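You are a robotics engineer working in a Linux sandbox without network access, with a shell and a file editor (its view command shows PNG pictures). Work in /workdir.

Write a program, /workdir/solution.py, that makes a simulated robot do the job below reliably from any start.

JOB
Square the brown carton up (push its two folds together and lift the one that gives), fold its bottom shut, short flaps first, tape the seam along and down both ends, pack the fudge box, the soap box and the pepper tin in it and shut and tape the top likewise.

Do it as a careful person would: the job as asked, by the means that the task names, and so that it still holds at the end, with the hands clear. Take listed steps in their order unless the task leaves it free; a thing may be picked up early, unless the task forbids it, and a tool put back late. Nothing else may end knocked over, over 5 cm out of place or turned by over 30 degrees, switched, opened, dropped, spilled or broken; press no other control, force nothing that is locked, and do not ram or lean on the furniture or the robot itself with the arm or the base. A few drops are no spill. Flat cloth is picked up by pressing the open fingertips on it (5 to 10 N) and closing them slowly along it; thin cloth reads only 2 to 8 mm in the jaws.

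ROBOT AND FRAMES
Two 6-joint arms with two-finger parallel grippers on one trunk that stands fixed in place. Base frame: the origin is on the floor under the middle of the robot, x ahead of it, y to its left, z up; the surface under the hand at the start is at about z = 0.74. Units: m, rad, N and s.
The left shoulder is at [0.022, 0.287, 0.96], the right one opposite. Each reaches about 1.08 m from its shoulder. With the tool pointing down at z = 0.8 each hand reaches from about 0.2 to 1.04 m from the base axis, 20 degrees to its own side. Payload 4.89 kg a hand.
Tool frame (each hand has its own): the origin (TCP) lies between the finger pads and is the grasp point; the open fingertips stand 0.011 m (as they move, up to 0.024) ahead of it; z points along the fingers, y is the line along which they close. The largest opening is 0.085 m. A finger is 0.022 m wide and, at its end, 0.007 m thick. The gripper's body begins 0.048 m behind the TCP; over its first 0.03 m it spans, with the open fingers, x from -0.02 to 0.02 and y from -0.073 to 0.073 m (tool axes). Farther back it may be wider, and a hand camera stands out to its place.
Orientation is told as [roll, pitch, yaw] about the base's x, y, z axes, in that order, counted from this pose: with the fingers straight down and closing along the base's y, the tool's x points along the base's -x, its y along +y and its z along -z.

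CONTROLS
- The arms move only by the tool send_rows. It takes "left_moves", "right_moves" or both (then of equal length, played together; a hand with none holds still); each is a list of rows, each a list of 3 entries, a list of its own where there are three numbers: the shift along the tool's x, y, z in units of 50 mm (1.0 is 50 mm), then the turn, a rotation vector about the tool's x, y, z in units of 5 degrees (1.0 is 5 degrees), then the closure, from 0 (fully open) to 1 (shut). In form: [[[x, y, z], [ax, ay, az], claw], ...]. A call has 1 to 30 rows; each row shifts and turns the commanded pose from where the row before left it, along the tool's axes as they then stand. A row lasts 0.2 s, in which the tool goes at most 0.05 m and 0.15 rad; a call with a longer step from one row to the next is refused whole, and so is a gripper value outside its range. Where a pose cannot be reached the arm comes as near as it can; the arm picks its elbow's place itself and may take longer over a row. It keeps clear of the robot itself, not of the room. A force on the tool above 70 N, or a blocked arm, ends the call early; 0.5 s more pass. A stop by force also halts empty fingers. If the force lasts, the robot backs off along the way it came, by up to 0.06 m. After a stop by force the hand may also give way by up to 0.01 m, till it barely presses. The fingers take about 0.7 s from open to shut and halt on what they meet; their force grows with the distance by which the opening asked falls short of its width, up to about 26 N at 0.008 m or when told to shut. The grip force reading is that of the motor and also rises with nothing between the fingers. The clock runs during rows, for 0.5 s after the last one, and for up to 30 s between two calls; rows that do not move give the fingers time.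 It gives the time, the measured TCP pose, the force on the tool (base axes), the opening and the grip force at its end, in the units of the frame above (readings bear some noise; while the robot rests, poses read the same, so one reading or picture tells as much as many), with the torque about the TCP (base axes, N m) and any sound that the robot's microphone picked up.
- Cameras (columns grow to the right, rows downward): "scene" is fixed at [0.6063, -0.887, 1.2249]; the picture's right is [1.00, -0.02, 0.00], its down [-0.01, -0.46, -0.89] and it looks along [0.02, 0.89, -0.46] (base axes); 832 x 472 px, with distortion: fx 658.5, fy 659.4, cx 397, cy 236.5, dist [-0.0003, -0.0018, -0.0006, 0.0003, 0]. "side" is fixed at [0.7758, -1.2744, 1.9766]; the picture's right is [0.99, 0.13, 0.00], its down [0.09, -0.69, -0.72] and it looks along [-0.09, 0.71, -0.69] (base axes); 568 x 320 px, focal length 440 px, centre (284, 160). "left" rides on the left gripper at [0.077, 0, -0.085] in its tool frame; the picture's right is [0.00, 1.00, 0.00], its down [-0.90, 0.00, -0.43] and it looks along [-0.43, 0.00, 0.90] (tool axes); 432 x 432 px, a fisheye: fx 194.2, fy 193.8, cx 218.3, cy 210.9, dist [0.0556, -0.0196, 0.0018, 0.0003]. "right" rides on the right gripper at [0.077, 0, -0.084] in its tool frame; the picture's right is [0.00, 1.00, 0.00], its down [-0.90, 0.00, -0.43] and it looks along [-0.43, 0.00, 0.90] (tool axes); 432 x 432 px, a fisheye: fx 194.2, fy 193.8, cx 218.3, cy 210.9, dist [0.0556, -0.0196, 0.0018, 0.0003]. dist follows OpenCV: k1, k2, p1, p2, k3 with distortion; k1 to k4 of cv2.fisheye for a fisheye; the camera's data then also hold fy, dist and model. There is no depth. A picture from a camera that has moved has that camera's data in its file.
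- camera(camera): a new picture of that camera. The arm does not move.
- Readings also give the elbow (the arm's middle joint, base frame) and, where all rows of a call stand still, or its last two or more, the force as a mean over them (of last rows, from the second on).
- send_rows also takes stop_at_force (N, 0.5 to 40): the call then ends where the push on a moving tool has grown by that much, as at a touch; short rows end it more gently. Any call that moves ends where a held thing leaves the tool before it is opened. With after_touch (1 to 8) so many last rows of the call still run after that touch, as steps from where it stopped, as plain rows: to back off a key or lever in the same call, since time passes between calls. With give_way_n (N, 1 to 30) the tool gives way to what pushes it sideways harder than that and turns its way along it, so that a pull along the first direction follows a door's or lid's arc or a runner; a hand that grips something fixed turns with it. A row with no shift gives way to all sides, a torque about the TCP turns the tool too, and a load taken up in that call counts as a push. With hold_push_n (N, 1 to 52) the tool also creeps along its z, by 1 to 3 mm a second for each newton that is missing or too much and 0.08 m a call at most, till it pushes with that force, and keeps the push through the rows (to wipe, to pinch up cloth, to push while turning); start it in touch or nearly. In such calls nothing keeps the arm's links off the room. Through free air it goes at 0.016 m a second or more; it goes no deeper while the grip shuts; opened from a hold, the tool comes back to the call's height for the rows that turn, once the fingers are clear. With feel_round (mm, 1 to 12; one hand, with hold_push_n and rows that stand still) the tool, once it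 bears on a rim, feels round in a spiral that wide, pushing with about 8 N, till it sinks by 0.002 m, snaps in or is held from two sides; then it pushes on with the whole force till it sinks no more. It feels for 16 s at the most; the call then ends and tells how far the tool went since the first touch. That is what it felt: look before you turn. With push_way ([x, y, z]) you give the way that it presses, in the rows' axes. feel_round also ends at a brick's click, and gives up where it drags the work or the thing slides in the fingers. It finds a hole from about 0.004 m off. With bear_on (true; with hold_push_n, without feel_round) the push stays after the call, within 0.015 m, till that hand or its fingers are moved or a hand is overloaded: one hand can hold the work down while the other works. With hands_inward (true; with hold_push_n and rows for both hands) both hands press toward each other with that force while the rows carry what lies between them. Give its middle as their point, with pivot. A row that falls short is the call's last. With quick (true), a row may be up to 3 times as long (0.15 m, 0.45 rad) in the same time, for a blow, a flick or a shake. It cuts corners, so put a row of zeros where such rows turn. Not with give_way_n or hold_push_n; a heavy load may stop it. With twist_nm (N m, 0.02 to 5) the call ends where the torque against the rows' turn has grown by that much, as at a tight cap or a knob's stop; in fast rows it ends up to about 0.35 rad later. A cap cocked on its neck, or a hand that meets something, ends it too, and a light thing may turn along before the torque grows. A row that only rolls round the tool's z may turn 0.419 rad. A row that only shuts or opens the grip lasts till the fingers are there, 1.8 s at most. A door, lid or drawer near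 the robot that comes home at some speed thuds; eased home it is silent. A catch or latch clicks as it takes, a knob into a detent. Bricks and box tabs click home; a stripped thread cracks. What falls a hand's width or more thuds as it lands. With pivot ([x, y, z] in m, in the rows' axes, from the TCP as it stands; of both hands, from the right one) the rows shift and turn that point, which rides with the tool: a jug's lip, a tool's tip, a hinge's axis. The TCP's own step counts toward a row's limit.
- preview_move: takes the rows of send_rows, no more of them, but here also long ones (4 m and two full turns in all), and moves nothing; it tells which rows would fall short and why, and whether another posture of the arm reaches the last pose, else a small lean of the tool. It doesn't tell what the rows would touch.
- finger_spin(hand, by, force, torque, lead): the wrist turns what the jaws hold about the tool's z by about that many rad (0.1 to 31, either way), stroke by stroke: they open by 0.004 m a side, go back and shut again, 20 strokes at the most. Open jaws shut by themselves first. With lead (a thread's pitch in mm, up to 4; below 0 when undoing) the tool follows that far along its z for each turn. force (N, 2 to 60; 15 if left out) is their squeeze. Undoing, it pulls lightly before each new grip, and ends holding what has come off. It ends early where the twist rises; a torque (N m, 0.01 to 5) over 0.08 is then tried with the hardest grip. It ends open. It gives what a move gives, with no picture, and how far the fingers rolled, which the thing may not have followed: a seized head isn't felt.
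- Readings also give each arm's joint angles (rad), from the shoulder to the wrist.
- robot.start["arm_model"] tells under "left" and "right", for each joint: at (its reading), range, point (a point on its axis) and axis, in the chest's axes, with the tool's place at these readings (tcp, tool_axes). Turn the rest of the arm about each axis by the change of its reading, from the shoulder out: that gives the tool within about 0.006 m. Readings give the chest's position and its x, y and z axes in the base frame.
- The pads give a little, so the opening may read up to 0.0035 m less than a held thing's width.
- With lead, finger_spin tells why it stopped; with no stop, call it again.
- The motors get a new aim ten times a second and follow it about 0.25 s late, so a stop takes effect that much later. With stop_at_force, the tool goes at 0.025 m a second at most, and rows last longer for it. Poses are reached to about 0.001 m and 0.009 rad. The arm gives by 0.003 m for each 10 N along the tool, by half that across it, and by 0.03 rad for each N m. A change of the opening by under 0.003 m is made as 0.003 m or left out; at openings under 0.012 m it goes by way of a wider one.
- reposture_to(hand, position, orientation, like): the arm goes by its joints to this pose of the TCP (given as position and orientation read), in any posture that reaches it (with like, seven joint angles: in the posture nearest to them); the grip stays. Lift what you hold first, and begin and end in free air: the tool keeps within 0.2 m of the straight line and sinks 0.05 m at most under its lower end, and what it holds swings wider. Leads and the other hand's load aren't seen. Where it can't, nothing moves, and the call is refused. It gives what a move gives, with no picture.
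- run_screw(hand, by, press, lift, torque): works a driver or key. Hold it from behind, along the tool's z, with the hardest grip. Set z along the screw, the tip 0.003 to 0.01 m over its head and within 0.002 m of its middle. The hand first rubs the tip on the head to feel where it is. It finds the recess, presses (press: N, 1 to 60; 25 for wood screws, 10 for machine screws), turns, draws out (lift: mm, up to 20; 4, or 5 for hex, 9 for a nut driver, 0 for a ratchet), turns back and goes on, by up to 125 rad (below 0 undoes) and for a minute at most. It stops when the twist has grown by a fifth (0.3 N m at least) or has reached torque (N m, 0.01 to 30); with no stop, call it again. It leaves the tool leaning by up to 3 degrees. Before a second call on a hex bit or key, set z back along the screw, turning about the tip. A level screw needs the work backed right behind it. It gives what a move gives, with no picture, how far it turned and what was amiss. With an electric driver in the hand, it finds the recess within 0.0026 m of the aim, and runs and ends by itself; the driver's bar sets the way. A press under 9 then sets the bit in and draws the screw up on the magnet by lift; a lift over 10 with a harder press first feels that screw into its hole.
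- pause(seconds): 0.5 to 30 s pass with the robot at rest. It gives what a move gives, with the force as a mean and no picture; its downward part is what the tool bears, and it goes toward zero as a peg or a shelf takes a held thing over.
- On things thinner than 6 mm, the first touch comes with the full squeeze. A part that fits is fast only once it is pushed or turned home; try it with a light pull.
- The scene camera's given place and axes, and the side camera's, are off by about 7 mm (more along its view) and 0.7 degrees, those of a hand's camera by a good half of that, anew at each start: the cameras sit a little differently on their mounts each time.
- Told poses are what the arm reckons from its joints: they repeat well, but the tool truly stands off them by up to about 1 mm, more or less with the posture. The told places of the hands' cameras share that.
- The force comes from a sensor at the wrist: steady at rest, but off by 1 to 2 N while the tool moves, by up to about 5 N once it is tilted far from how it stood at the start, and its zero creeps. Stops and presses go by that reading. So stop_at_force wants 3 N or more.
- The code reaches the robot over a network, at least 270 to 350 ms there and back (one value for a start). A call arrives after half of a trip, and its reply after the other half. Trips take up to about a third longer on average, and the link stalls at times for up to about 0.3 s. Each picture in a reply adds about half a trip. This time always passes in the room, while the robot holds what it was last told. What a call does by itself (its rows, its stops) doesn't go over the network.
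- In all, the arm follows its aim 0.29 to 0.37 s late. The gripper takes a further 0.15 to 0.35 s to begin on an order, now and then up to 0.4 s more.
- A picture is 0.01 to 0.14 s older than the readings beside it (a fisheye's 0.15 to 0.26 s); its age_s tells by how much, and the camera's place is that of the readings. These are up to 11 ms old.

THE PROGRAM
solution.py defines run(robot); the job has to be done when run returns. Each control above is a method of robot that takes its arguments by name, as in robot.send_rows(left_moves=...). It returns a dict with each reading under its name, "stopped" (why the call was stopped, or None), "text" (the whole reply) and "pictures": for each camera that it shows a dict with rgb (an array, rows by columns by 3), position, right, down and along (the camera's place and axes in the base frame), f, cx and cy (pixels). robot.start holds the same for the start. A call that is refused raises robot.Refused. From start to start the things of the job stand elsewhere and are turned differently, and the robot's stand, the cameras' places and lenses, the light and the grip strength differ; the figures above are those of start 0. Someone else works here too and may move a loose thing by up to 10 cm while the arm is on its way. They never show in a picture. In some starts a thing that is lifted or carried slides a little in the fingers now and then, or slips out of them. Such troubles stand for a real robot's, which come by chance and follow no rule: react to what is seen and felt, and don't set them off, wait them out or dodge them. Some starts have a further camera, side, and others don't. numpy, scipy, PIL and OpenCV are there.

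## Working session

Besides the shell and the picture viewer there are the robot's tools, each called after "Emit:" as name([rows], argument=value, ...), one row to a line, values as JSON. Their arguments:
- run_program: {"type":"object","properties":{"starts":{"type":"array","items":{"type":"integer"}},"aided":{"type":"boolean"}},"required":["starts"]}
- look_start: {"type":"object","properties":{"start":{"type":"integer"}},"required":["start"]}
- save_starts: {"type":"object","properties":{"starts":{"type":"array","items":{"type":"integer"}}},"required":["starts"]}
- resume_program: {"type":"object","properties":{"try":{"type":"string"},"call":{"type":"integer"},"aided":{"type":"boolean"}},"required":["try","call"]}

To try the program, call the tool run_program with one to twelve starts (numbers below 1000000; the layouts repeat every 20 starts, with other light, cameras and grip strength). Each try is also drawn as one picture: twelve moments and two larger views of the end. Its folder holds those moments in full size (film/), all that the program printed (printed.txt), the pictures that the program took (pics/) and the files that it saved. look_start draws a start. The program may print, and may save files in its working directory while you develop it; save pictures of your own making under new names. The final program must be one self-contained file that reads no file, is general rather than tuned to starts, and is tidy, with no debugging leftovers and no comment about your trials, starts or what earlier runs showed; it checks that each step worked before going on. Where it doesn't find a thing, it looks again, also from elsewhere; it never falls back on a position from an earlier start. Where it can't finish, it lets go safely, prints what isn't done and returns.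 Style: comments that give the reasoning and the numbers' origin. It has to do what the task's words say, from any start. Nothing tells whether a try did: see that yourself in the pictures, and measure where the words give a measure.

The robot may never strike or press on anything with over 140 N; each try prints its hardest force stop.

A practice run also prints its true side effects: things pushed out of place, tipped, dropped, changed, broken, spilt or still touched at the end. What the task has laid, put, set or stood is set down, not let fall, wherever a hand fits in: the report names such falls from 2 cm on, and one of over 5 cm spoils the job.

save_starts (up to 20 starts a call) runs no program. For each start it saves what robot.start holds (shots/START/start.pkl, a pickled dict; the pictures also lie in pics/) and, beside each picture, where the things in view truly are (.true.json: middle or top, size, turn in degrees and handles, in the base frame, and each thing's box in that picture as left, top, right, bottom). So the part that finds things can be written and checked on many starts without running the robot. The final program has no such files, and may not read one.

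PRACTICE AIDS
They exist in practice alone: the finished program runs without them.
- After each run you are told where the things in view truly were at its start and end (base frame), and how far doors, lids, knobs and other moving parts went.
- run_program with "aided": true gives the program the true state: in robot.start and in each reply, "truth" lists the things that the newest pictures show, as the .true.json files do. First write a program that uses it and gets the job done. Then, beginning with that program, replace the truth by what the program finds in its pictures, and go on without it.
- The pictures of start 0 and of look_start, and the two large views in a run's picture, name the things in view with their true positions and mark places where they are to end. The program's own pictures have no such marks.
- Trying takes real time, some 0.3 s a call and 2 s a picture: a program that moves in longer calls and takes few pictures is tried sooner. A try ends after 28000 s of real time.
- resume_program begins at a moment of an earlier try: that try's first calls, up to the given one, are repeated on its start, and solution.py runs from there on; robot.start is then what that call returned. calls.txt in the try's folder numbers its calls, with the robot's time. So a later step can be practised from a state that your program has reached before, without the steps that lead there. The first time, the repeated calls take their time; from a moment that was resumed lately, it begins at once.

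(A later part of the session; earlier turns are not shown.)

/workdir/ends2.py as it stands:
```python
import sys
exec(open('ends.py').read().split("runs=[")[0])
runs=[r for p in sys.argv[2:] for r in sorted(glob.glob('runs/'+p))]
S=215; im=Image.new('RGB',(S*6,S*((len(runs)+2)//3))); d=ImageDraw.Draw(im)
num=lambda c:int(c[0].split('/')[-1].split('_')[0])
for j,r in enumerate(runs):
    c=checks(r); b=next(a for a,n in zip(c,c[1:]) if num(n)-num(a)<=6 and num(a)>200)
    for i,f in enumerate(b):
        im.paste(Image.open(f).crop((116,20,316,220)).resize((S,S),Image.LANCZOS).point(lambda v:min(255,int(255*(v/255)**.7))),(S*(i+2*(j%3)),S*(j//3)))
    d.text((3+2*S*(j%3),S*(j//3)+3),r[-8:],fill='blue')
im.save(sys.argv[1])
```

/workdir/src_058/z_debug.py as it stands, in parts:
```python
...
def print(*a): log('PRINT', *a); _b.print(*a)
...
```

View /workdir/v/a.png

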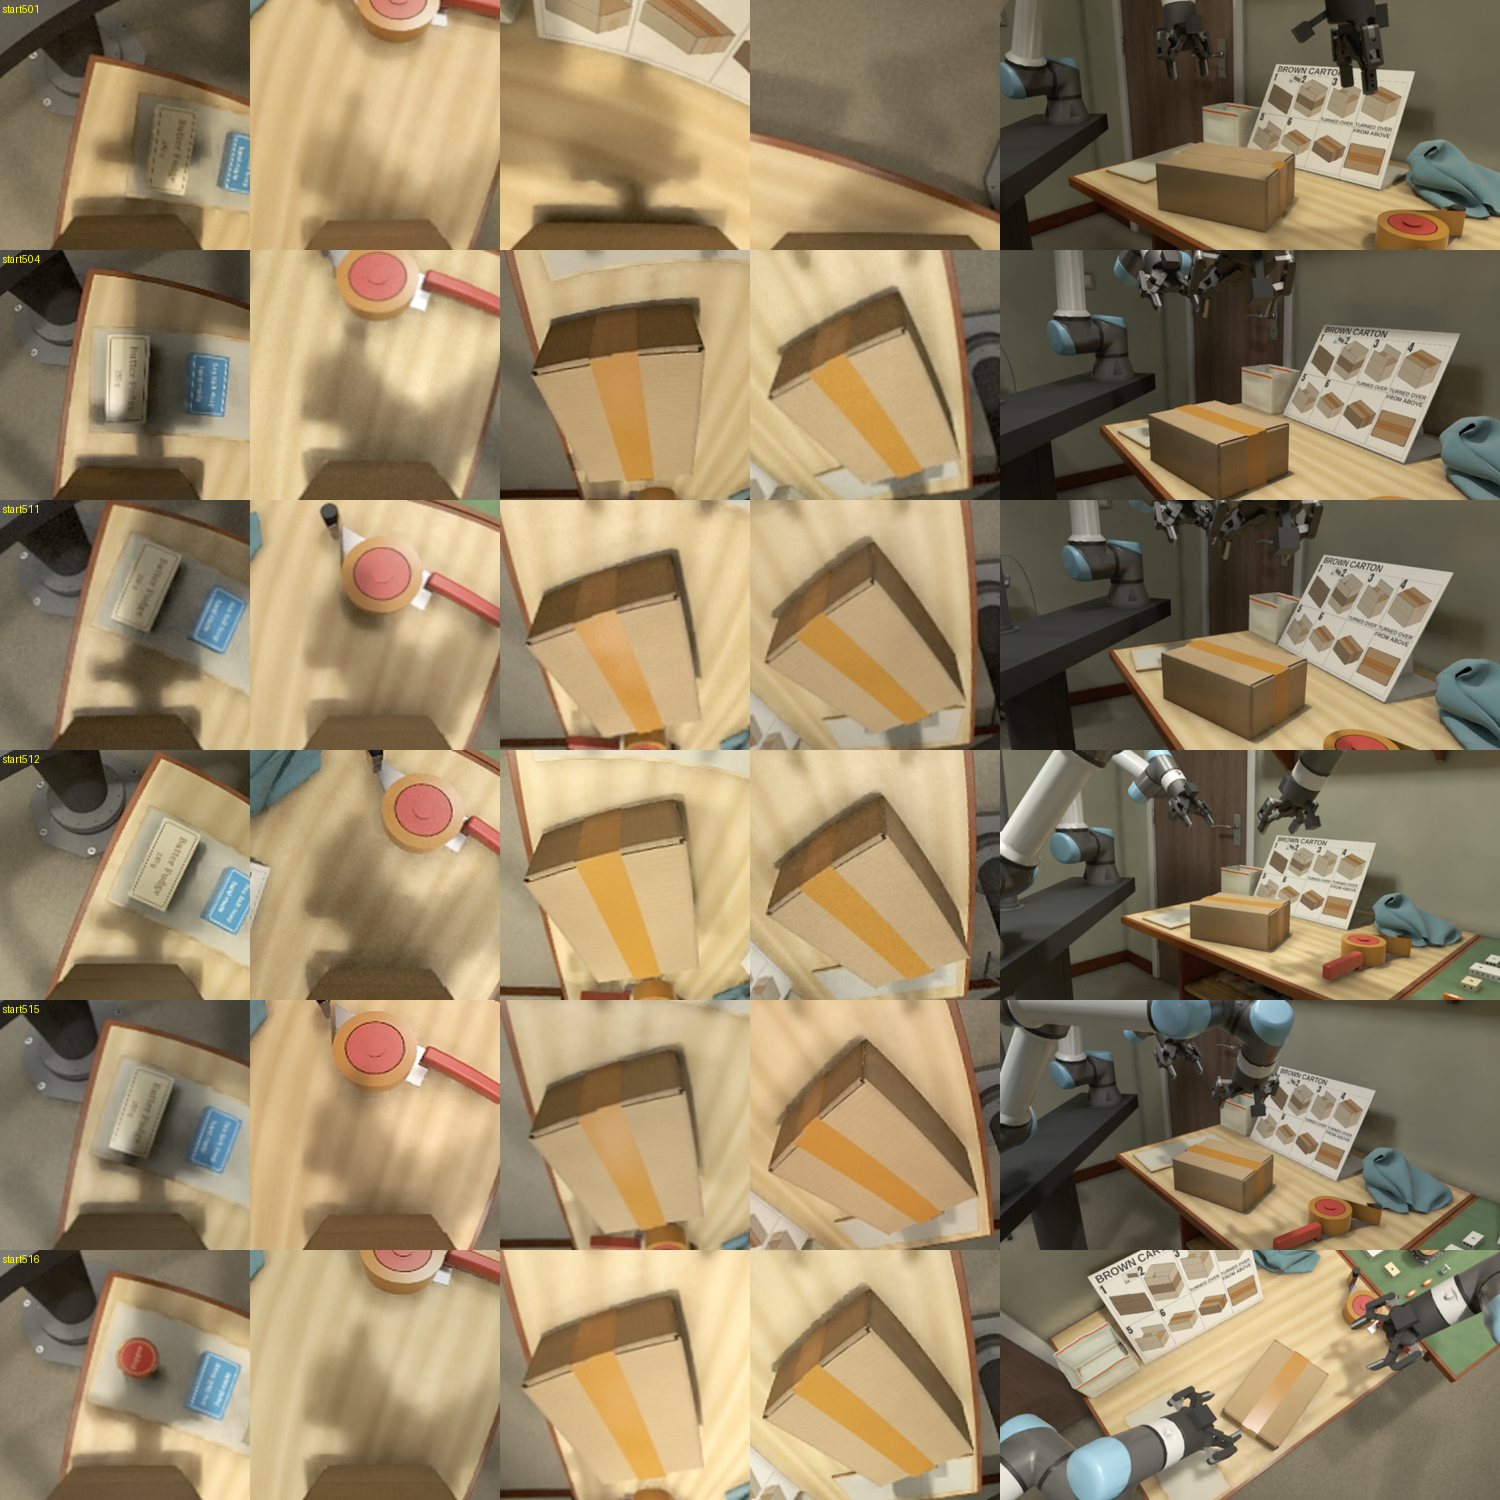

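```bash
cd /workdir; sed -i 's/b=next(a for a,n in zip(c,c\[1:\]) if num(n)-num(a)<=6 and num(a)>200)/b=next((a for a,n in zip(c,c[1:]) if num(n)-num(a)<=6 and num(a)>200),None) or next(a for a in c if num(a)>200)/' ends2.py; python3 ends2.py v/c.png '058_start50[46]' '058_start51*' '058_start525' '058_start540' '058_start501'; sed -n 700,730p src/f_job.py; sed -n 1,175p src/f_job.py
```

```text
        self.lay_tape()
        with contextlib.suppress(Trouble):      # the seam is none the worse, and this is tried again at the end
            self.attempt(self.return_gun)
        views = self.watch_carton(aside=90)
        self.carton = find_carton(shut, views, self.carton, 0.12)[0]
        require(min(taped_shares(views, self.carton, level)) > 0.8, 'the tape does not cover the seam and both ends')

    # ---- packing

    def find_goods(self, name, views, near, reach):
        """Looks on the board, on the table and in the carton, and notes what the thing stands on."""
        spots = around(near, reach, 0, 0.005)
        for other, place in self.room.goods.items():
            if other != name:
                spots = spots[norm(spots[:, :2] - place[:2]) > 0.05]
        spots[:, 2] = BOARD * within(self.room.board, BOARD_HALF, spots)
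        spots[within(self.carton, [HALF_LENGTH, HALF_WIDTH], spots), 2] = FLOOR
        spots[within(self.carton, [0.045, HALF_WIDTH], spots), 2] = PACKING[name][1]
        # What has been in the hand may have fallen anyhow. The other lies fit goods that are lid up nearly as well.
        found = {lie: find_goods(name, views, spots, lie)
                 for lie in ((LID_UP, LID_DOWN, TOPPLED) if name in self.homes else (LID_UP,))}
        lie = max(found, key=lambda lie: found[lie][1] + {LID_UP: 0.15, LID_DOWN: 0.03, TOPPLED: 0}[lie])
        place, score, foot = found[lie]
        if lie != TOPPLED:
            place[2] = near[2] + wrap(place[2] - near[2], np.pi) * (name != 'pepper tin')
        if score > SURE:
            self.room.goods[name], self.feet[name], self.lies[name] = place, foot, lie
        return place, score > SURE

    def check_goods(self, name, view):
        # Under the hand the goods are as dark as the gripper, but nothing hides them down to its palm.


# ------------------------------------------------------------------- the job

class Job:
    def __init__(self, robot):
        self.robot, self.arms = robot, Arms(robot)
        self.mounts = dict.fromkeys(HANDS, np.zeros(6))
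        self.wood = self.room = self.flat = self.carton = self.gun_home = self.roller = None
        self.gun_way = []                           # the poses through which the gun was picked up
        self.gun_astray = False                     # it may have fallen, and lie anyhow
        self.state = State(OPEN, OPEN, True)
        self.feet = dict.fromkeys(GOODS, BOARD)     # the height that each of the goods stands at
        self.homes = {}                             # the place and height that each of them was first taken from
        self.slips = {}                             # for a hand that holds something: how that has slid
        self.lies = dict.fromkeys(GOODS, LID_UP)
        self.load, self.clamped = None, False       # the goods in the left hand; the carton between both

    # ---- trying again

    def attempt(self, step, *args, tries=4):
        """Does a step. When it has not worked, the hands are freed and it begins anew, with a new look."""
        for number in range(1, tries + 1):
            try:
                return step(*args)
            except Trouble as trouble:
                print(f'{step.__name__.replace("_", " ")}, try {number}: {trouble}')
                self.free_hands()
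                if number == tries:
                    raise

    def free_hands(self):
        """Sets down whatever is held, and leaves the hands high over the table."""
        arms = self.arms

        def backed_out(hand):
            poses = (shifted(arms.aim[hand], -by * arms.aim[hand][1][:, 2]) for by in (0.03, 0.015, 0))
            return best(poses, lambda pose: [self.room.margin({hand: pose})], 0)[0]

        def back_out():
            arms.go(step=0.008, **{hand: backed_out(hand) for hand in HANDS})

        def rise():
            arms.go(step=0.02, **{hand: shifted(arms.aim[hand], max(0, TABLE + 0.32 - arms.aim[hand][0][2]) * Z)
                                  for hand in HANDS})

        def park():
            arms.travel(**list(self.room.surveying())[-1])

        for part in (self.release_carton, self.put_gun_back, back_out, rise, self.put_goods_back, park):
            for _ in range(2 if self.room else 0):
                with contextlib.suppress(Trouble):
                    part()
                    break

    # ---- looking

    def look(self, hands=HANDS):
        self.arms.rest()        # a picture is up to 0.26 s older than the pose told with it
        return [View(self.robot.camera(camera=hand)['pictures'][hand], self.mounts[hand], self.wood) for hand in hands]

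    def spots(self, x, y, step=0.006):
        """Places all over a part of the table."""
        own = grid(np.arange(*x, step), np.arange(*y, step), [0])
        return np.c_[to_base(self.room.table, own)[:, :2], np.full(len(own), self.room.table[2])]

    def survey(self):
        """Finds the table, learns how the cameras sit and finds the things."""
        first = self.look()
        table, score = find_table(first)
        if score < 0.4:
            # The table lies ahead and to the right.
            self.arms.travel(left=vantage('left', np.array([0.5, 0.0, TABLE]), 0.45, 15),
                             right=vantage('right', np.array([0.6, -0.4, TABLE]), 0.45, 15))
            raise Trouble('the table is not found')
        series = [first]
        for poses in Room(table).surveying():
            self.arms.travel(**poses)
            series.append(self.look())
        for hand, views in zip(HANDS, zip(*series)):
            self.mounts[hand] = calibrate(views)
        views = series[0] + series[-1]
        table = fit(TABLE_RIM, views, table)[0]
        self.wood = wood_tint(views, table)
        for view in sum(series, []):
            view.wood = self.wood
        room = self.room = Room(table, free_depth(views, table))

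        def in_any_look(name, find, least):
            place, score = max(map(find, series), key=lambda found: found[1])[:2]
            require(score > least, f'the {name} is not found')
            return place

        places = np.vstack([self.spots((0.3, 0.7), (0.03, 0.32), 0.008) + [0, 0, yaw] for yaw in span(0.8, 0.05)])
        self.flat = in_any_look('flat carton', lambda views: find_flat(views, places), SURE_FLAT)
        spots = self.spots((0.55, 0.95), (0, 0.45))
        room.gun = in_any_look('tape gun', lambda views: find_gun(views, spots), SURE)
        spots = self.spots((0, 0.4), (0, 0.42)) * [1, 1, 0] + BOARD * Z
        for name in GOODS:
            if name == 'fudge box':
                # Its colour is that of much else, so it is sought on the board, which the soap gives away.
                room.board = find_board(series[-1][:1], room.goods['soap box'])[0]
                spots = spots[within(room.board, BOARD_HALF, spots)]
            room.goods[name] = in_any_look(name, lambda views: find_goods(name, views[:1], spots), SURE_FLAT)
            spots = spots[norm(spots[:, :2] - room.goods[name][:2]) > 0.07]

    def home_in(self, name, place, find, hover, reach=0.12):
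        """Hovers over a thing until a look from there shows it where it was thought to be.

        Where that look is unsure, the hands step back and look farther round.
        """
        def stays(found):
            return norm((found - place) * [1, 1, 0.15]) < 0.015

        wider, at_rest = 0.12, False        # a thing may have been moved by 0.1 m
        for _ in range(5):
            poses = hover(place)
            self.arms.travel(**poses)
            found, sure = find(self.look(list(poses)), place, reach)
            if stays(found) and (sure or at_rest):
                return found if sure else place
            if not sure:
                self.arms.travel(**self.room.watching(spot(place, 0, 0, 0.1), list(poses)))
                found, sure = find(self.look(list(poses)), place, wider)
                wider, at_rest = 0.3, sure and stays(found)
            place = found if sure else place
        raise Trouble(f'the {name} is not found')

    def find_flat(self, views, near, reach):
        place, score = max(fit(FLAT, views, near), find_flat(views, around(near, reach, 3 * min(reach, 0.12))),
                              key=lambda found: found[1])
        return place, score > SURE_FLAT and norm(place[:2] - near[:2]) < 1.5 * reach

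    def find_gun(self, views, near, reach):
        place, score = find_gun(views, around(moved(near, *HUB[:2]), reach, 0, 0.005))
        return np.r_[place[:2], near[2] + wrap(place[2] - near[2])], score > SURE

    def find_carton(self, views, near, reach):
        place, score = find_carton(self.state, views, near, reach)
        return place, score > SURE and norm(place[:2] - near[:2]) < 1.5 * reach

    def approach_carton(self, hover):
        # From close by too little of the carton is seen to search for it; there it is only confirmed.
        self.carton = self.home_in('carton', self.carton, self.find_carton, hover, 0.016)

    def watching(self, place, aside=50):
        return self.room.watching(spot(place, 0, 0, self.state.top - 0.08), aside=aside)

    def watch_carton(self, aside=50):
        """Both hands step back and look at the carton."""
        self.arms.travel(**self.watching(self.carton, aside))
        return self.look()

    def expect(self, state, complaint):
        """The carton has to look more like a new state than like the one that it was in."""
        old, self.state = self.state, state
        views = self.watch_carton()
        found = {s: find_carton(s, views, self.carton, 0.12) for s in {old, state}}
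        if max(score for _, score in found.values()) < SURE and {old.upper, old.lower} <= {OPEN, SHUT}:
            # It may have tumbled onto any side.
            found = {s: find_carton(s, views, self.carton, 0.3) for s in itertools.accumulate(
                range(3), lambda s, _: s.turned(), initial=old)}
        seen = max(found, key=lambda s: found[s][1])
        require(found[seen][1] > SURE, 'the carton is not found')
        self.state, self.carton = seen, found[seen][0]
        require(seen == state, complaint)

    def check_slip(self, hand, shape, grip, view, least, slips):
        """Measures how what a hand holds has slid between its pads. Of the possible slips, small ones are likelier."""
        view = view.in_hand(self.arms.pose(hand))
        far = norm((slips - self.slips[hand]) * [1, 1, 0.07])
        slip, score = search(shape.in_hand(grip), [view], slips, -np.minimum(4 * far, 0.07))
        require(score > least, 'what the hand holds is not seen in it')
        self.slips[hand] = slip
```

View /workdir/v/c.png

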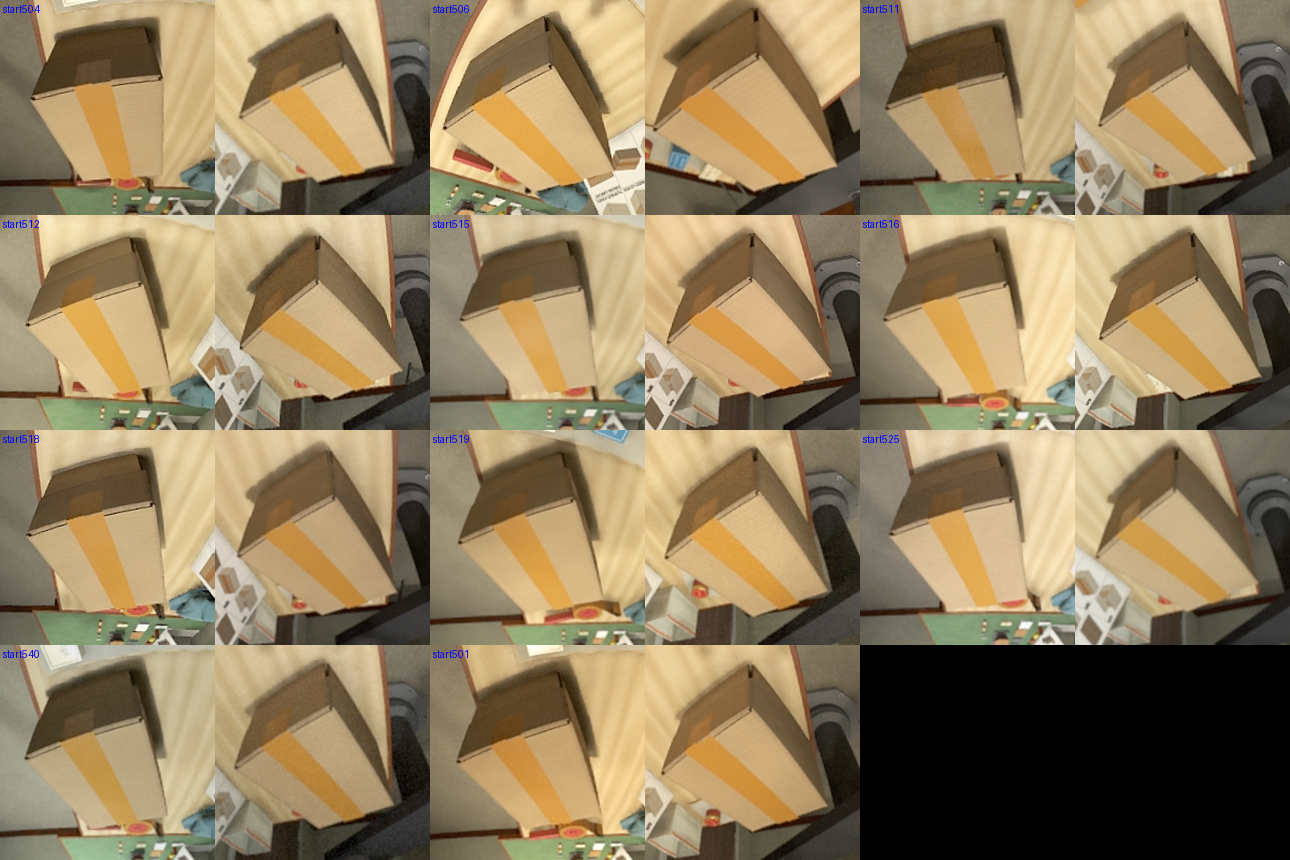

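View /workdir/runs/058_start557/film.png

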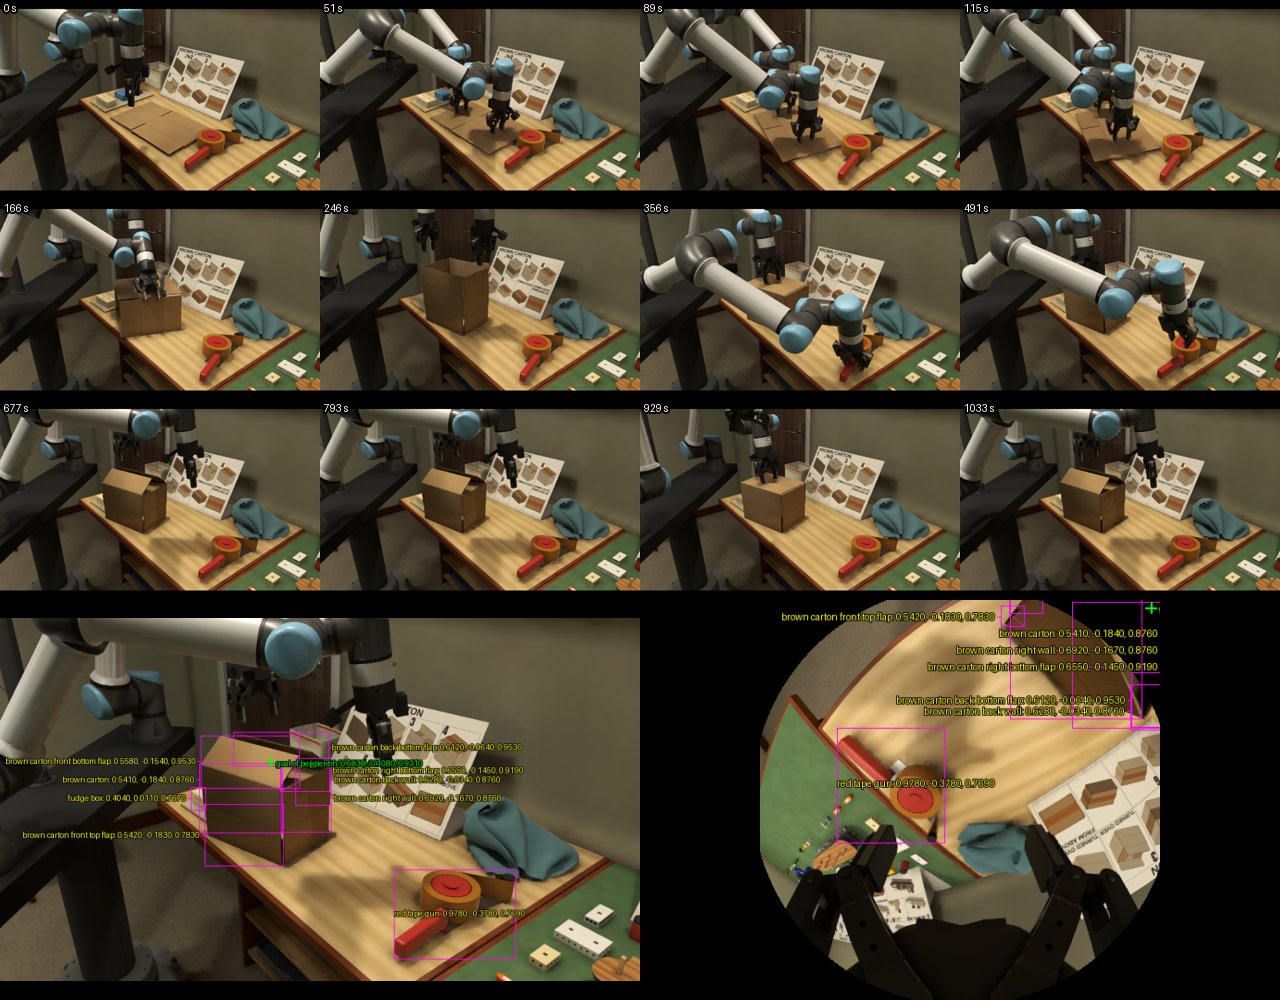

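```bash
cd /workdir; ls runs/058_start557/film; sed -n 1,100p runs/058_start557/calls.txt | cut -c1-150; sed -n 175,328p src/f_job.py
```

```text
00_0s.png
01_51s.png
02_89s.png
03_115s.png
04_166s.png
05_246s.png
06_356s.png
07_491s.png
08_677s.png
09_793s.png
10_929s.png
11_1033s.png
1 1.2 s pause
2 1.6 s camera
3 2.1 s camera
4 7.7 s send_rows
5 9.0 s pause
6 9.3 s camera
7 9.9 s camera
8 14.7 s send_rows
9 16.1 s pause
10 16.4 s camera
11 17.0 s camera
12 20.0 s send_rows
13 21.4 s pause
14 21.7 s camera
15 22.3 s camera
16 38.9 s send_rows
17 40.2 s pause
18 40.6 s camera
19 41.1 s camera
20 44.8 s send_rows
21 46.1 s pause
22 49.1 s send_rows
23 50.6 s send_rows
24 52.0 s send_rows
25 53.4 s send_rows
26 54.8 s send_rows
27 56.2 s send_rows
28 57.5 s send_rows
29 63.9 s send_rows
30 65.7 s send_rows
31 68.1 s send_rows
32 69.5 s send_rows
33 70.9 s pause
34 71.2 s camera
35 71.8 s camera
36 74.2 s send_rows
37 75.5 s pause
38 75.9 s camera
39 76.5 s camera
40 79.1 s send_rows
41 80.4 s pause
42 83.5 s send_rows
43 84.9 s send_rows
44 86.3 s send_rows
45 87.7 s send_rows
46 89.1 s send_rows
47 90.6 s send_rows
48 91.8 s send_rows
49 93.0 s send_rows
50 96.0 s send_rows
51 97.8 s send_rows
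52 100.2 s send_rows
53 101.7 s send_rows
54 103.0 s pause
55 103.4 s camera
56 103.9 s camera
57 106.2 s send_rows
58 107.5 s pause
59 107.9 s camera
60 108.4 s camera
61 110.8 s send_rows
62 112.1 s pause
63 115.2 s send_rows
64 116.6 s send_rows
65 118.0 s send_rows
66 119.4 s send_rows
67 120.8 s send_rows
68 122.0 s send_rows
69 123.2 s send_rows
70 124.5 s send_rows
71 127.5 s send_rows
72 129.3 s send_rows
73 131.7 s send_rows
74 133.1 s send_rows
75 134.5 s pause
76 134.8 s camera
77 135.4 s camera
78 138.2 s send_rows
79 139.5 s pause
80 139.9 s camera
81 140.4 s camera
82 142.5 s send_rows
83 146.3 s send_rows
84 147.9 s send_rows
85 149.6 s send_rows
86 152.4 s send_rows
87 156.2 s send_rows
88 157.6 s send_rows
89 161.2 s send_rows
90 163.8 s send_rows
91 166.1 s send_rows
92 168.3 s send_rows
93 172.1 s send_rows
94 181.9 s pause
95 185.6 s send_rows
96 188.4 s send_rows
97 189.8 s send_rows
98 193.6 s send_rows
99 195.0 s pause
100 195.3 s camera

    def holding(self, hand, pose):
        return allowing(pose, self.slips[hand])

    # ---- feeling

    def zeros(self):
        self.arms.rest()
        return {hand: self.arms.force(hand) for hand in HANDS}

    def press(self, hands, force, zeros):
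        """Goes down in short steps till each hand bears on what is under it with a force."""
        arms = self.arms
        for _ in range(12):
            missing = {hand: force - (arms.force(hand) - zeros[hand])[2] for hand in hands}
            if max(missing.values()) < 1.5:
                return
            # An arm and the card under it give by about 0.5 mm for a newton.
            arms.go(step=0.003, **{hand: shifted(arms.aim[hand], -Z * np.clip(0.0005 * m, -0.001, 0.003))
                                   for hand, m in missing.items()})
        raise Trouble('a hand finds nothing to press on')

    def lift_off(self, hands):
        """Fingers that leave a surface open a little, or they would be told to have lost it."""
        arms = self.arms
        arms.go(step=0.008, **{hand: shifted(arms.aim[hand], 0.03 * Z) + (max(0, arms.closure[hand] - 0.08),)
                               for hand in hands})

    # ---- squaring up

    def slide_flat(self):
        """Slides the flat carton to where there is room for a hand at either fold. Tells whether it had to."""
        arms, room, flat = self.arms, self.room, self.flat
        if min(room.squaring_margins(flat)) > 0:
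            return False
        goal, margin = best(nearest_first(around(flat, 0.12, 0.5, 0.015, 0.1), flat), room.squaring_margins, 0.008)
        require(margin > -0.015, 'there is no room to square the carton up')
        if norm((goal - flat) * [1, 1, 0.2]) < 0.01:
            return False
        arms.travel(**on_flat(flat, 0.16))
        zeros = self.zeros()
        arms.go(step=0.015, **on_flat(flat, 0.022))
        self.press(HANDS, 9, zeros)
        lower = {hand: arms.aim[hand][0] - pose[0] for hand, pose in on_flat(flat, 0).items()}
        ways = [on_flat(place, 0) for place in np.linspace(flat, goal, 6)[1:]]
        arms.go(step=0.005, swing=0.03, **{hand: [shifted(way[hand], lower[hand]) for way in ways] for hand in HANDS})
        self.lift_off(HANDS)
        self.flat = goal
        arms.go(step=0.02, **on_flat(goal, 0.16))
        return True

    def sweep_fold(self, touching, x, start, end):
        angles = np.linspace(start, end, abs(end - start) // 3 + 1)[1:]
        self.arms.play({'right': [raising(touching, x, angle) for angle in angles]})

    def bend_over(self, touching, x, start):
        """Up to the upright, the left hand keeps the carton from sliding; then it has to make way.

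        The card springs back by about 45 degrees, and by less the longer it is held.
        """
        arms = self.arms
        self.sweep_fold(touching, x, start, 84)
        arms.go(step=0.005, right=raising(touching, x, 92), left=shifted(arms.aim['left'], 0.02 * Z - 0.03 * x))
        arms.shift('left', 0.2 * Z - 0.04 * x)
        arms.travel(**self.room.watching(spot(self.flat, -0.15, 0, 0.15), ['left']))
        self.sweep_fold(touching, x, 92, 135)
        arms.rest(9)
        self.sweep_fold(touching, x, 135, 96)
        arms.shift('right', 0.03 * (x + Z), step=0.005)
        arms.shift('right', 0.05 * (x + Z))

    def push_folds(self):
        """The hands push the folds together, and the right one lifts its fold, which gives."""
        arms, room = self.arms, self.room
        for _ in range(4):
            self.flat = self.home_in('flat carton', self.flat, self.find_flat, lambda flat: on_flat(flat, 0.16))
            if not self.slide_flat():
                break
        flat = self.flat = self.home_in('flat carton', self.flat, self.find_flat,
                                        lambda flat: at_folds(flat, 0.012, 0.12), 0.016)
        x = axes(flat)[0]
        arms.go(step=0.025, **at_folds(flat, 0.012, 0.07))
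        if arms.go(touch=6, step=0.005, **at_folds(flat, 0.012)):
            self.free_hands()
            room.berth += 0.006
            room.gun = self.home_in('tape gun', room.gun, self.find_gun,
                                    lambda gun: room.watching(spot(gun), ['right']))
            raise Trouble('a hand has come down on something')
        arms.go(step=0.003, **at_folds(flat, 0.004))
        require(arms.go(touch=5, step=0.002, **at_folds(flat, -0.006)), 'the folds are not felt')
        left, right = arms.aim['left'], arms.aim['right']
        arms.shift('right', -0.026 * x, step=0.003)
        require(arms.force('left') @ x < -10, 'the carton is not between the hands')
        self.carton = moved(flat, -SHORT_WALL / 2)
        self.sweep_fold(right, x, 3, 45)
        require(abs(arms.force('right') @ x) < 15, 'the fold has not given')
        arms.go(step=0.01, left=leaning_back(left, x))
        self.bend_over(right, x, 45)

    def bend_again(self, angle):
        """The right hand comes down beside its fold, wherever the walls have sprung back to."""
        arms, x, start = self.arms, axes(self.flat)[0], max(angle - 15, 3)
        touching = at_folds(self.flat, 0)
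        poses = {'left': shifted(leaning_back(touching['left'], x), -0.006 * x),
                 'right': shifted(raising(touching['right'], x, start), 0.02 * x)}
        arms.travel(**{hand: shifted(pose, 0.03 * SIDE[hand] * x + 0.15 * Z) + (HALF_OPEN,)
                       for hand, pose in poses.items()})
        arms.go(touch=5, step=0.005, left=poses['left'])        # on the board's edge, it still backs a steep wall
        require(not arms.go(touch=8, step=0.005, right=poses['right']), 'a hand has come down on the carton')
        arms.shift('right', -0.02 * x, step=0.005)
        self.bend_over(touching['right'], x, start)

    def square_up(self):
        """Measures how far the walls are off square, and bends them over again if they have sprung back."""
        for _ in range(5):
            if self.carton is None:
                self.push_folds()
            views = self.watch_carton()
            base, skew, score = find_skew(views, self.carton, 0.04)
            if score < SURE:
                base, skew, score = find_skew(views, self.carton, 0.14)
            self.carton = base if score > SURE else None
            require(score > SURE, 'the carton has not come up')
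            self.flat = moved(base, SHORT_WALL / 2)
            if skew > -4:
                return
            if skew < -45 and self.slide_flat():
                self.carton = None      # the hands have pressed it flat again
            else:
                self.bend_again(90 + skew)
        raise Trouble('the carton does not stay square')

    # ---- turning the carton over

    def stand_on(self, lower):
        """Turns the carton till it stands on an end with such flaps, and with its other end open."""
        goal = State(OPEN, lower, False)
        while self.state != goal:
            self.turn_over(self.room.work_place(lower) if self.state.turned() == goal else None)

    def turn_over(self, wish):
        """A quarter turn that brings the carton's near side to the top."""
        before, after = self.state, self.state.turned()
        high = np.hypot(before.level, after.level) + 0.018      # what swings under the middle clears the table
        goal = self.carton if wish is None else wish
        if self.room.landing((self.carton, before.level), goal, after.level, high, 90)[1] < 0.003:
            self.move_carton(self.room.turning_place(before.level, after.level, high))
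        try:
            self.carry(self.carton if wish is None else wish, after, high)
        except Trouble:
            if not self.clamped:
                raise
            self.free_hands()      # the look tells on which side it has come to rest
        self.expect(after, 'the carton has not turned over')
```

```bash
cd /workdir; python3 - <<'E'
from PIL import Image,ImageDraw
import glob
fs=sorted(glob.glob('runs/058_start557/pics/*_right.png'))[:12]
print(fs)
im=Image.new('RGB',(432*4,432*2)); d=ImageDraw.Draw(im)
for i,f in enumerate([fs[k] for k in (1,5,6,7,8,9,10,11)]):
    im.paste(Image.open(f),(432*(i%4),432*(i//4))); d.text((432*(i%4)+3,432*(i//4)+3),f[-14:],fill='yellow')
im.save('v/a.png')
im=Image.new('RGB',(832*2,472*2))
for i,f in enumerate(sorted(glob.glob('runs/058_start557/film/*'))[:4]):
    im.paste(Image.open(f).resize((832,472)),(832*(i%2),472*(i//2)))
im.save('v/b.png')
E
grep -n "def squaring_margins" -A28 src/e_poses.py; grep -n "class Room" -A95 src/e_poses.py
```

```text
['runs/058_start557/pics/000_right.png', 'runs/058_start557/pics/003_right.png', 'runs/058_start557/pics/008_right.png', 'runs/058_start557/pics/013_right.png', 'runs/058_start557/pics/018_right.png', 'runs/058_start557/pics/023_right.png', 'runs/058_start557/pics/044_right.png', 'runs/058_start557/pics/049_right.png', 'runs/058_start557/pics/070_right.png', 'runs/058_start557/pics/075_right.png', 'runs/058_start557/pics/095_right.png', 'runs/058_start557/pics/100_right.png']
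367:    def squaring_margins(self, flat):
368-        x, touching = axes(flat)[0], at_folds(flat, 0)
369-        yield from self.standing_margins(flat, 0.135, HALF_FLAT)
370-        yield 2 * (self.margin(at_folds(flat, 0.012)) - self.berth)     # beyond the berth, little more is needed
371-        yield self.margin(at_folds(flat, 0.012, 0.12))
372-        yield self.margin({'left': leaning_back(touching['left'], x), 'right': raising(touching['right'], x, 86)})
373-        yield self.margin({'right': raising(touching['right'], x, 135)})
374-        tube = moved(flat, -SHORT_WALL / 2)
375-        yield to_own(self.table, spot(tube))[1] - HALF_WIDTH - 0.02
376-        yield self.margin(over_walls(tube, 2 * HALF_WIDTH))
377-
378-    def work_margins(self, place, lower):
379-        """The margins of all that is done to the carton's upper end at a place, one at a time."""
380-        state = State(OPEN, lower, False)
381-        level = state.level
382-        yield to_own(self.table, to_base(place, rectangle(2 * HALF_LENGTH, 2 * HALF_WIDTH, 0)))[:, 1].min()
383-        yield from self.standing_margins(place)
384-        holding = beside_tape(place, level, 0)
385-        for x, z, nose in ((-0.135, 0.06, NOSE_END), (-0.137, -0.015, NOSE_END), (-0.105, 0.065, NOSE_END - 10),
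386-                           (-0.165, -0.015, NOSE_CUT - 8)):
387-            yield self.margin({'left': holding, 'right': rolling(place, level, x, z, nose)}, True)
388-        yield self.margin({'left': astride(place, level, 0),
389-                           'right': rolling(place, level, 0.07, 0.065, NOSE_START)}, True, 0.01)
390-        yield self.margin({'right': rolling(place, level, 0.17, 0, NOSE_START)}, True)
391-        for name in self.goods if lower == SHUT else ():
392-            for foot in (PACKING[name][1], CARRY_HEIGHT):
393-                yield self.margin({'left': on_goods(name, packed(name, place), foot)})
394-        for poses in (over_walls(place, state.top), on_short_flaps(place, level + 0.08, -25),
395-                      on_short_flaps(place, level, 110),
293:class Room:
294-    """What the arms must keep clear of, and the choice of places to work at."""
295-
296-    def __init__(self, table, depth=0.33):
297-        self.table, self.depth = table, depth
298-        self.gun = self.board = self.carton = None
299-        self.goods = {}
300-        self.berth = 0.007      # extra room for the hands at the folds, for the tape gun lies close by
301-
302-    def for_handling(self, name, carton, state):
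303-        """The room without a thing that is to be handled, and with the carton's walls in it."""
304-        room = copy.copy(self)
305-        room.goods = {other: place for other, place in self.goods.items() if other != name}
306-        room.gun = None if name == 'tape gun' else self.gun
307-        room.carton = carton, [(np.minimum(a, b), np.maximum(a, b) + state.top * Z)
308-                               for a, b in ring(rectangle(2 * HALF_LENGTH, 2 * HALF_WIDTH, 0))]
309-        return room
310-
311-    def gap_to_fixed(self, body):
312-        d = self.depth
313-        blocks = [([0, 0, -0.05], [0.93, 0.7, 0]),                  # the table
314-                  ([0.93, -0.16, -0.05], [2, 0.7, 0.04]),           # the next one, with its things
315-                  ([0.19, d, 0], [0.8, 0.7, 0.1]),                  # the leaflet, which leans back
316-                  ([0.19, d + 0.035, 0], [0.8, 0.7, 0.19]), ([0.19, d + 0.07, 0], [0.8, 0.7, 0.27]),
317-                  ([0, 0.44, 0], [0.3, 0.7, 0.13]),                 # the bag
318-                  ([0, 0.41, 0.62], [2, 0.7, 0.72]), ([-0.5, 0.69, 0], [2, 0.8, 1])]    # a shelf and the wall
319-        stand = [([-0.11, -0.56, -0.1], [0.17, 0.56, 0.06]), ([-0.12, -0.05, 0], [-0.02, 0.05, 0.7]),
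320-                 ([-0.12, -0.125, 0.66], [0.02, 0.125, 0.8])]         # the robot's beam, mast and head
321-        return min(gap_to_blocks(body, self.table, blocks), gap_to_blocks(body, np.zeros(3), stand))
322-
323-    def gap_to_loose(self, body, gun=True):
324-        gaps = [1.0]
325-        for name, place in self.goods.items():
326-            half = np.array(GOODS[name][1]) / [2, 2, 1] + BOARD * Z
327-            gaps.append(gap_to_blocks(body, place, [(-half, half)]))
328-        if self.board is not None:
329-            gaps.append(gap_to_blocks(body, self.board, [([*-BOARD_HALF, 0], [*BOARD_HALF, BOARD])]))
330-        if self.carton is not None:
331-            gaps.append(gap_to_blocks(body, *self.carton))
332-        if gun and self.gun is not None:
333-            gaps.append(gap(body, gun_balls(on_gun(self.gun))))
334-        return min(gaps)
335-
336-    def margin(self, poses, with_gun=False, apart_by=0.045):
337-        """By how much some poses, held at one time, are in reach and clear; below 0 if not."""
338-        margins, bodies = [], {}
339-        for hand, pose in poses.items():
340-            q = joints(hand, pose)
341-            if q is None:
342-                return -1.0
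343-            bodies[hand] = balls(hand, q)
344-            if hand == 'right' and with_gun:
345-                bodies[hand] = np.vstack([bodies[hand], gun_balls(pose)[:-2]])
346-            # A wrist that comes within 0.16 m of its own shoulder's column is stopped.
347-            margins.append(gap(bodies[hand][14:], np.array([[*SHOULDER[hand] - h * Z, 0.11] for h in (0, 0.08)])))
348-            # A tenth of a radian to a stretched arm or a joint's end counts as a centimetre.
349-            margins += [0.1 * min(q[2] - 0.25, (q - JOINT_MIN).min(), (JOINT_MAX - q).min()),
350-                        self.gap_to_fixed(bodies[hand]) - 0.01,
351-                        self.gap_to_loose(np.vstack([bodies[hand], fingers(pose)]), not with_gun) + 0.003]
352-        if len(bodies) == 2:
353-            margins.append(gap(*bodies.values()) - apart_by)
354-        return min(margins)
355-
356-    def way_margins(self, hand, way, **other):
357-        yield 1.0 if unbroken(hand, way) else -1.0
358-        for pose in way:
359-            yield self.margin({hand: pose, **other})
360-
361-    def standing_margins(self, place, half_width=HALF_WIDTH, half_length=HALF_LENGTH):
362-        rim = to_base(place, grid(span(half_length, half_length / 8), span(half_width, half_width / 6), [0.02]))
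363-        yield to_own(self.table, spot(place))[1] - HALF_WIDTH - 0.02
364-        yield self.depth - to_own(self.table, rim)[:, 1].max()
365-        yield self.gap_to_loose(np.c_[rim, np.full(len(rim), 0.012)]) + 0.005
366-
367-    def squaring_margins(self, flat):
368-        x, touching = axes(flat)[0], at_folds(flat, 0)
369-        yield from self.standing_margins(flat, 0.135, HALF_FLAT)
370-        yield 2 * (self.margin(at_folds(flat, 0.012)) - self.berth)     # beyond the berth, little more is needed
371-        yield self.margin(at_folds(flat, 0.012, 0.12))
372-        yield self.margin({'left': leaning_back(touching['left'], x), 'right': raising(touching['right'], x, 86)})
373-        yield self.margin({'right': raising(touching['right'], x, 135)})
374-        tube = moved(flat, -SHORT_WALL / 2)
375-        yield to_own(self.table, spot(tube))[1] - HALF_WIDTH - 0.02
376-        yield self.margin(over_walls(tube, 2 * HALF_WIDTH))
377-
378-    def work_margins(self, place, lower):
379-        """The margins of all that is done to the carton's upper end at a place, one at a time."""
380-        state = State(OPEN, lower, False)
381-        level = state.level
382-        yield to_own(self.table, to_base(place, rectangle(2 * HALF_LENGTH, 2 * HALF_WIDTH, 0)))[:, 1].min()
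383-        yield from self.standing_margins(place)
384-        holding = beside_tape(place, level, 0)
385-        for x, z, nose in ((-0.135, 0.06, NOSE_END), (-0.137, -0.015, NOSE_END), (-0.105, 0.065, NOSE_END - 10),
386-                           (-0.165, -0.015, NOSE_CUT - 8)):
387-            yield self.margin({'left': holding, 'right': rolling(place, level, x, z, nose)}, True)
388-        yield self.margin({'left': astride(place, level, 0),
```

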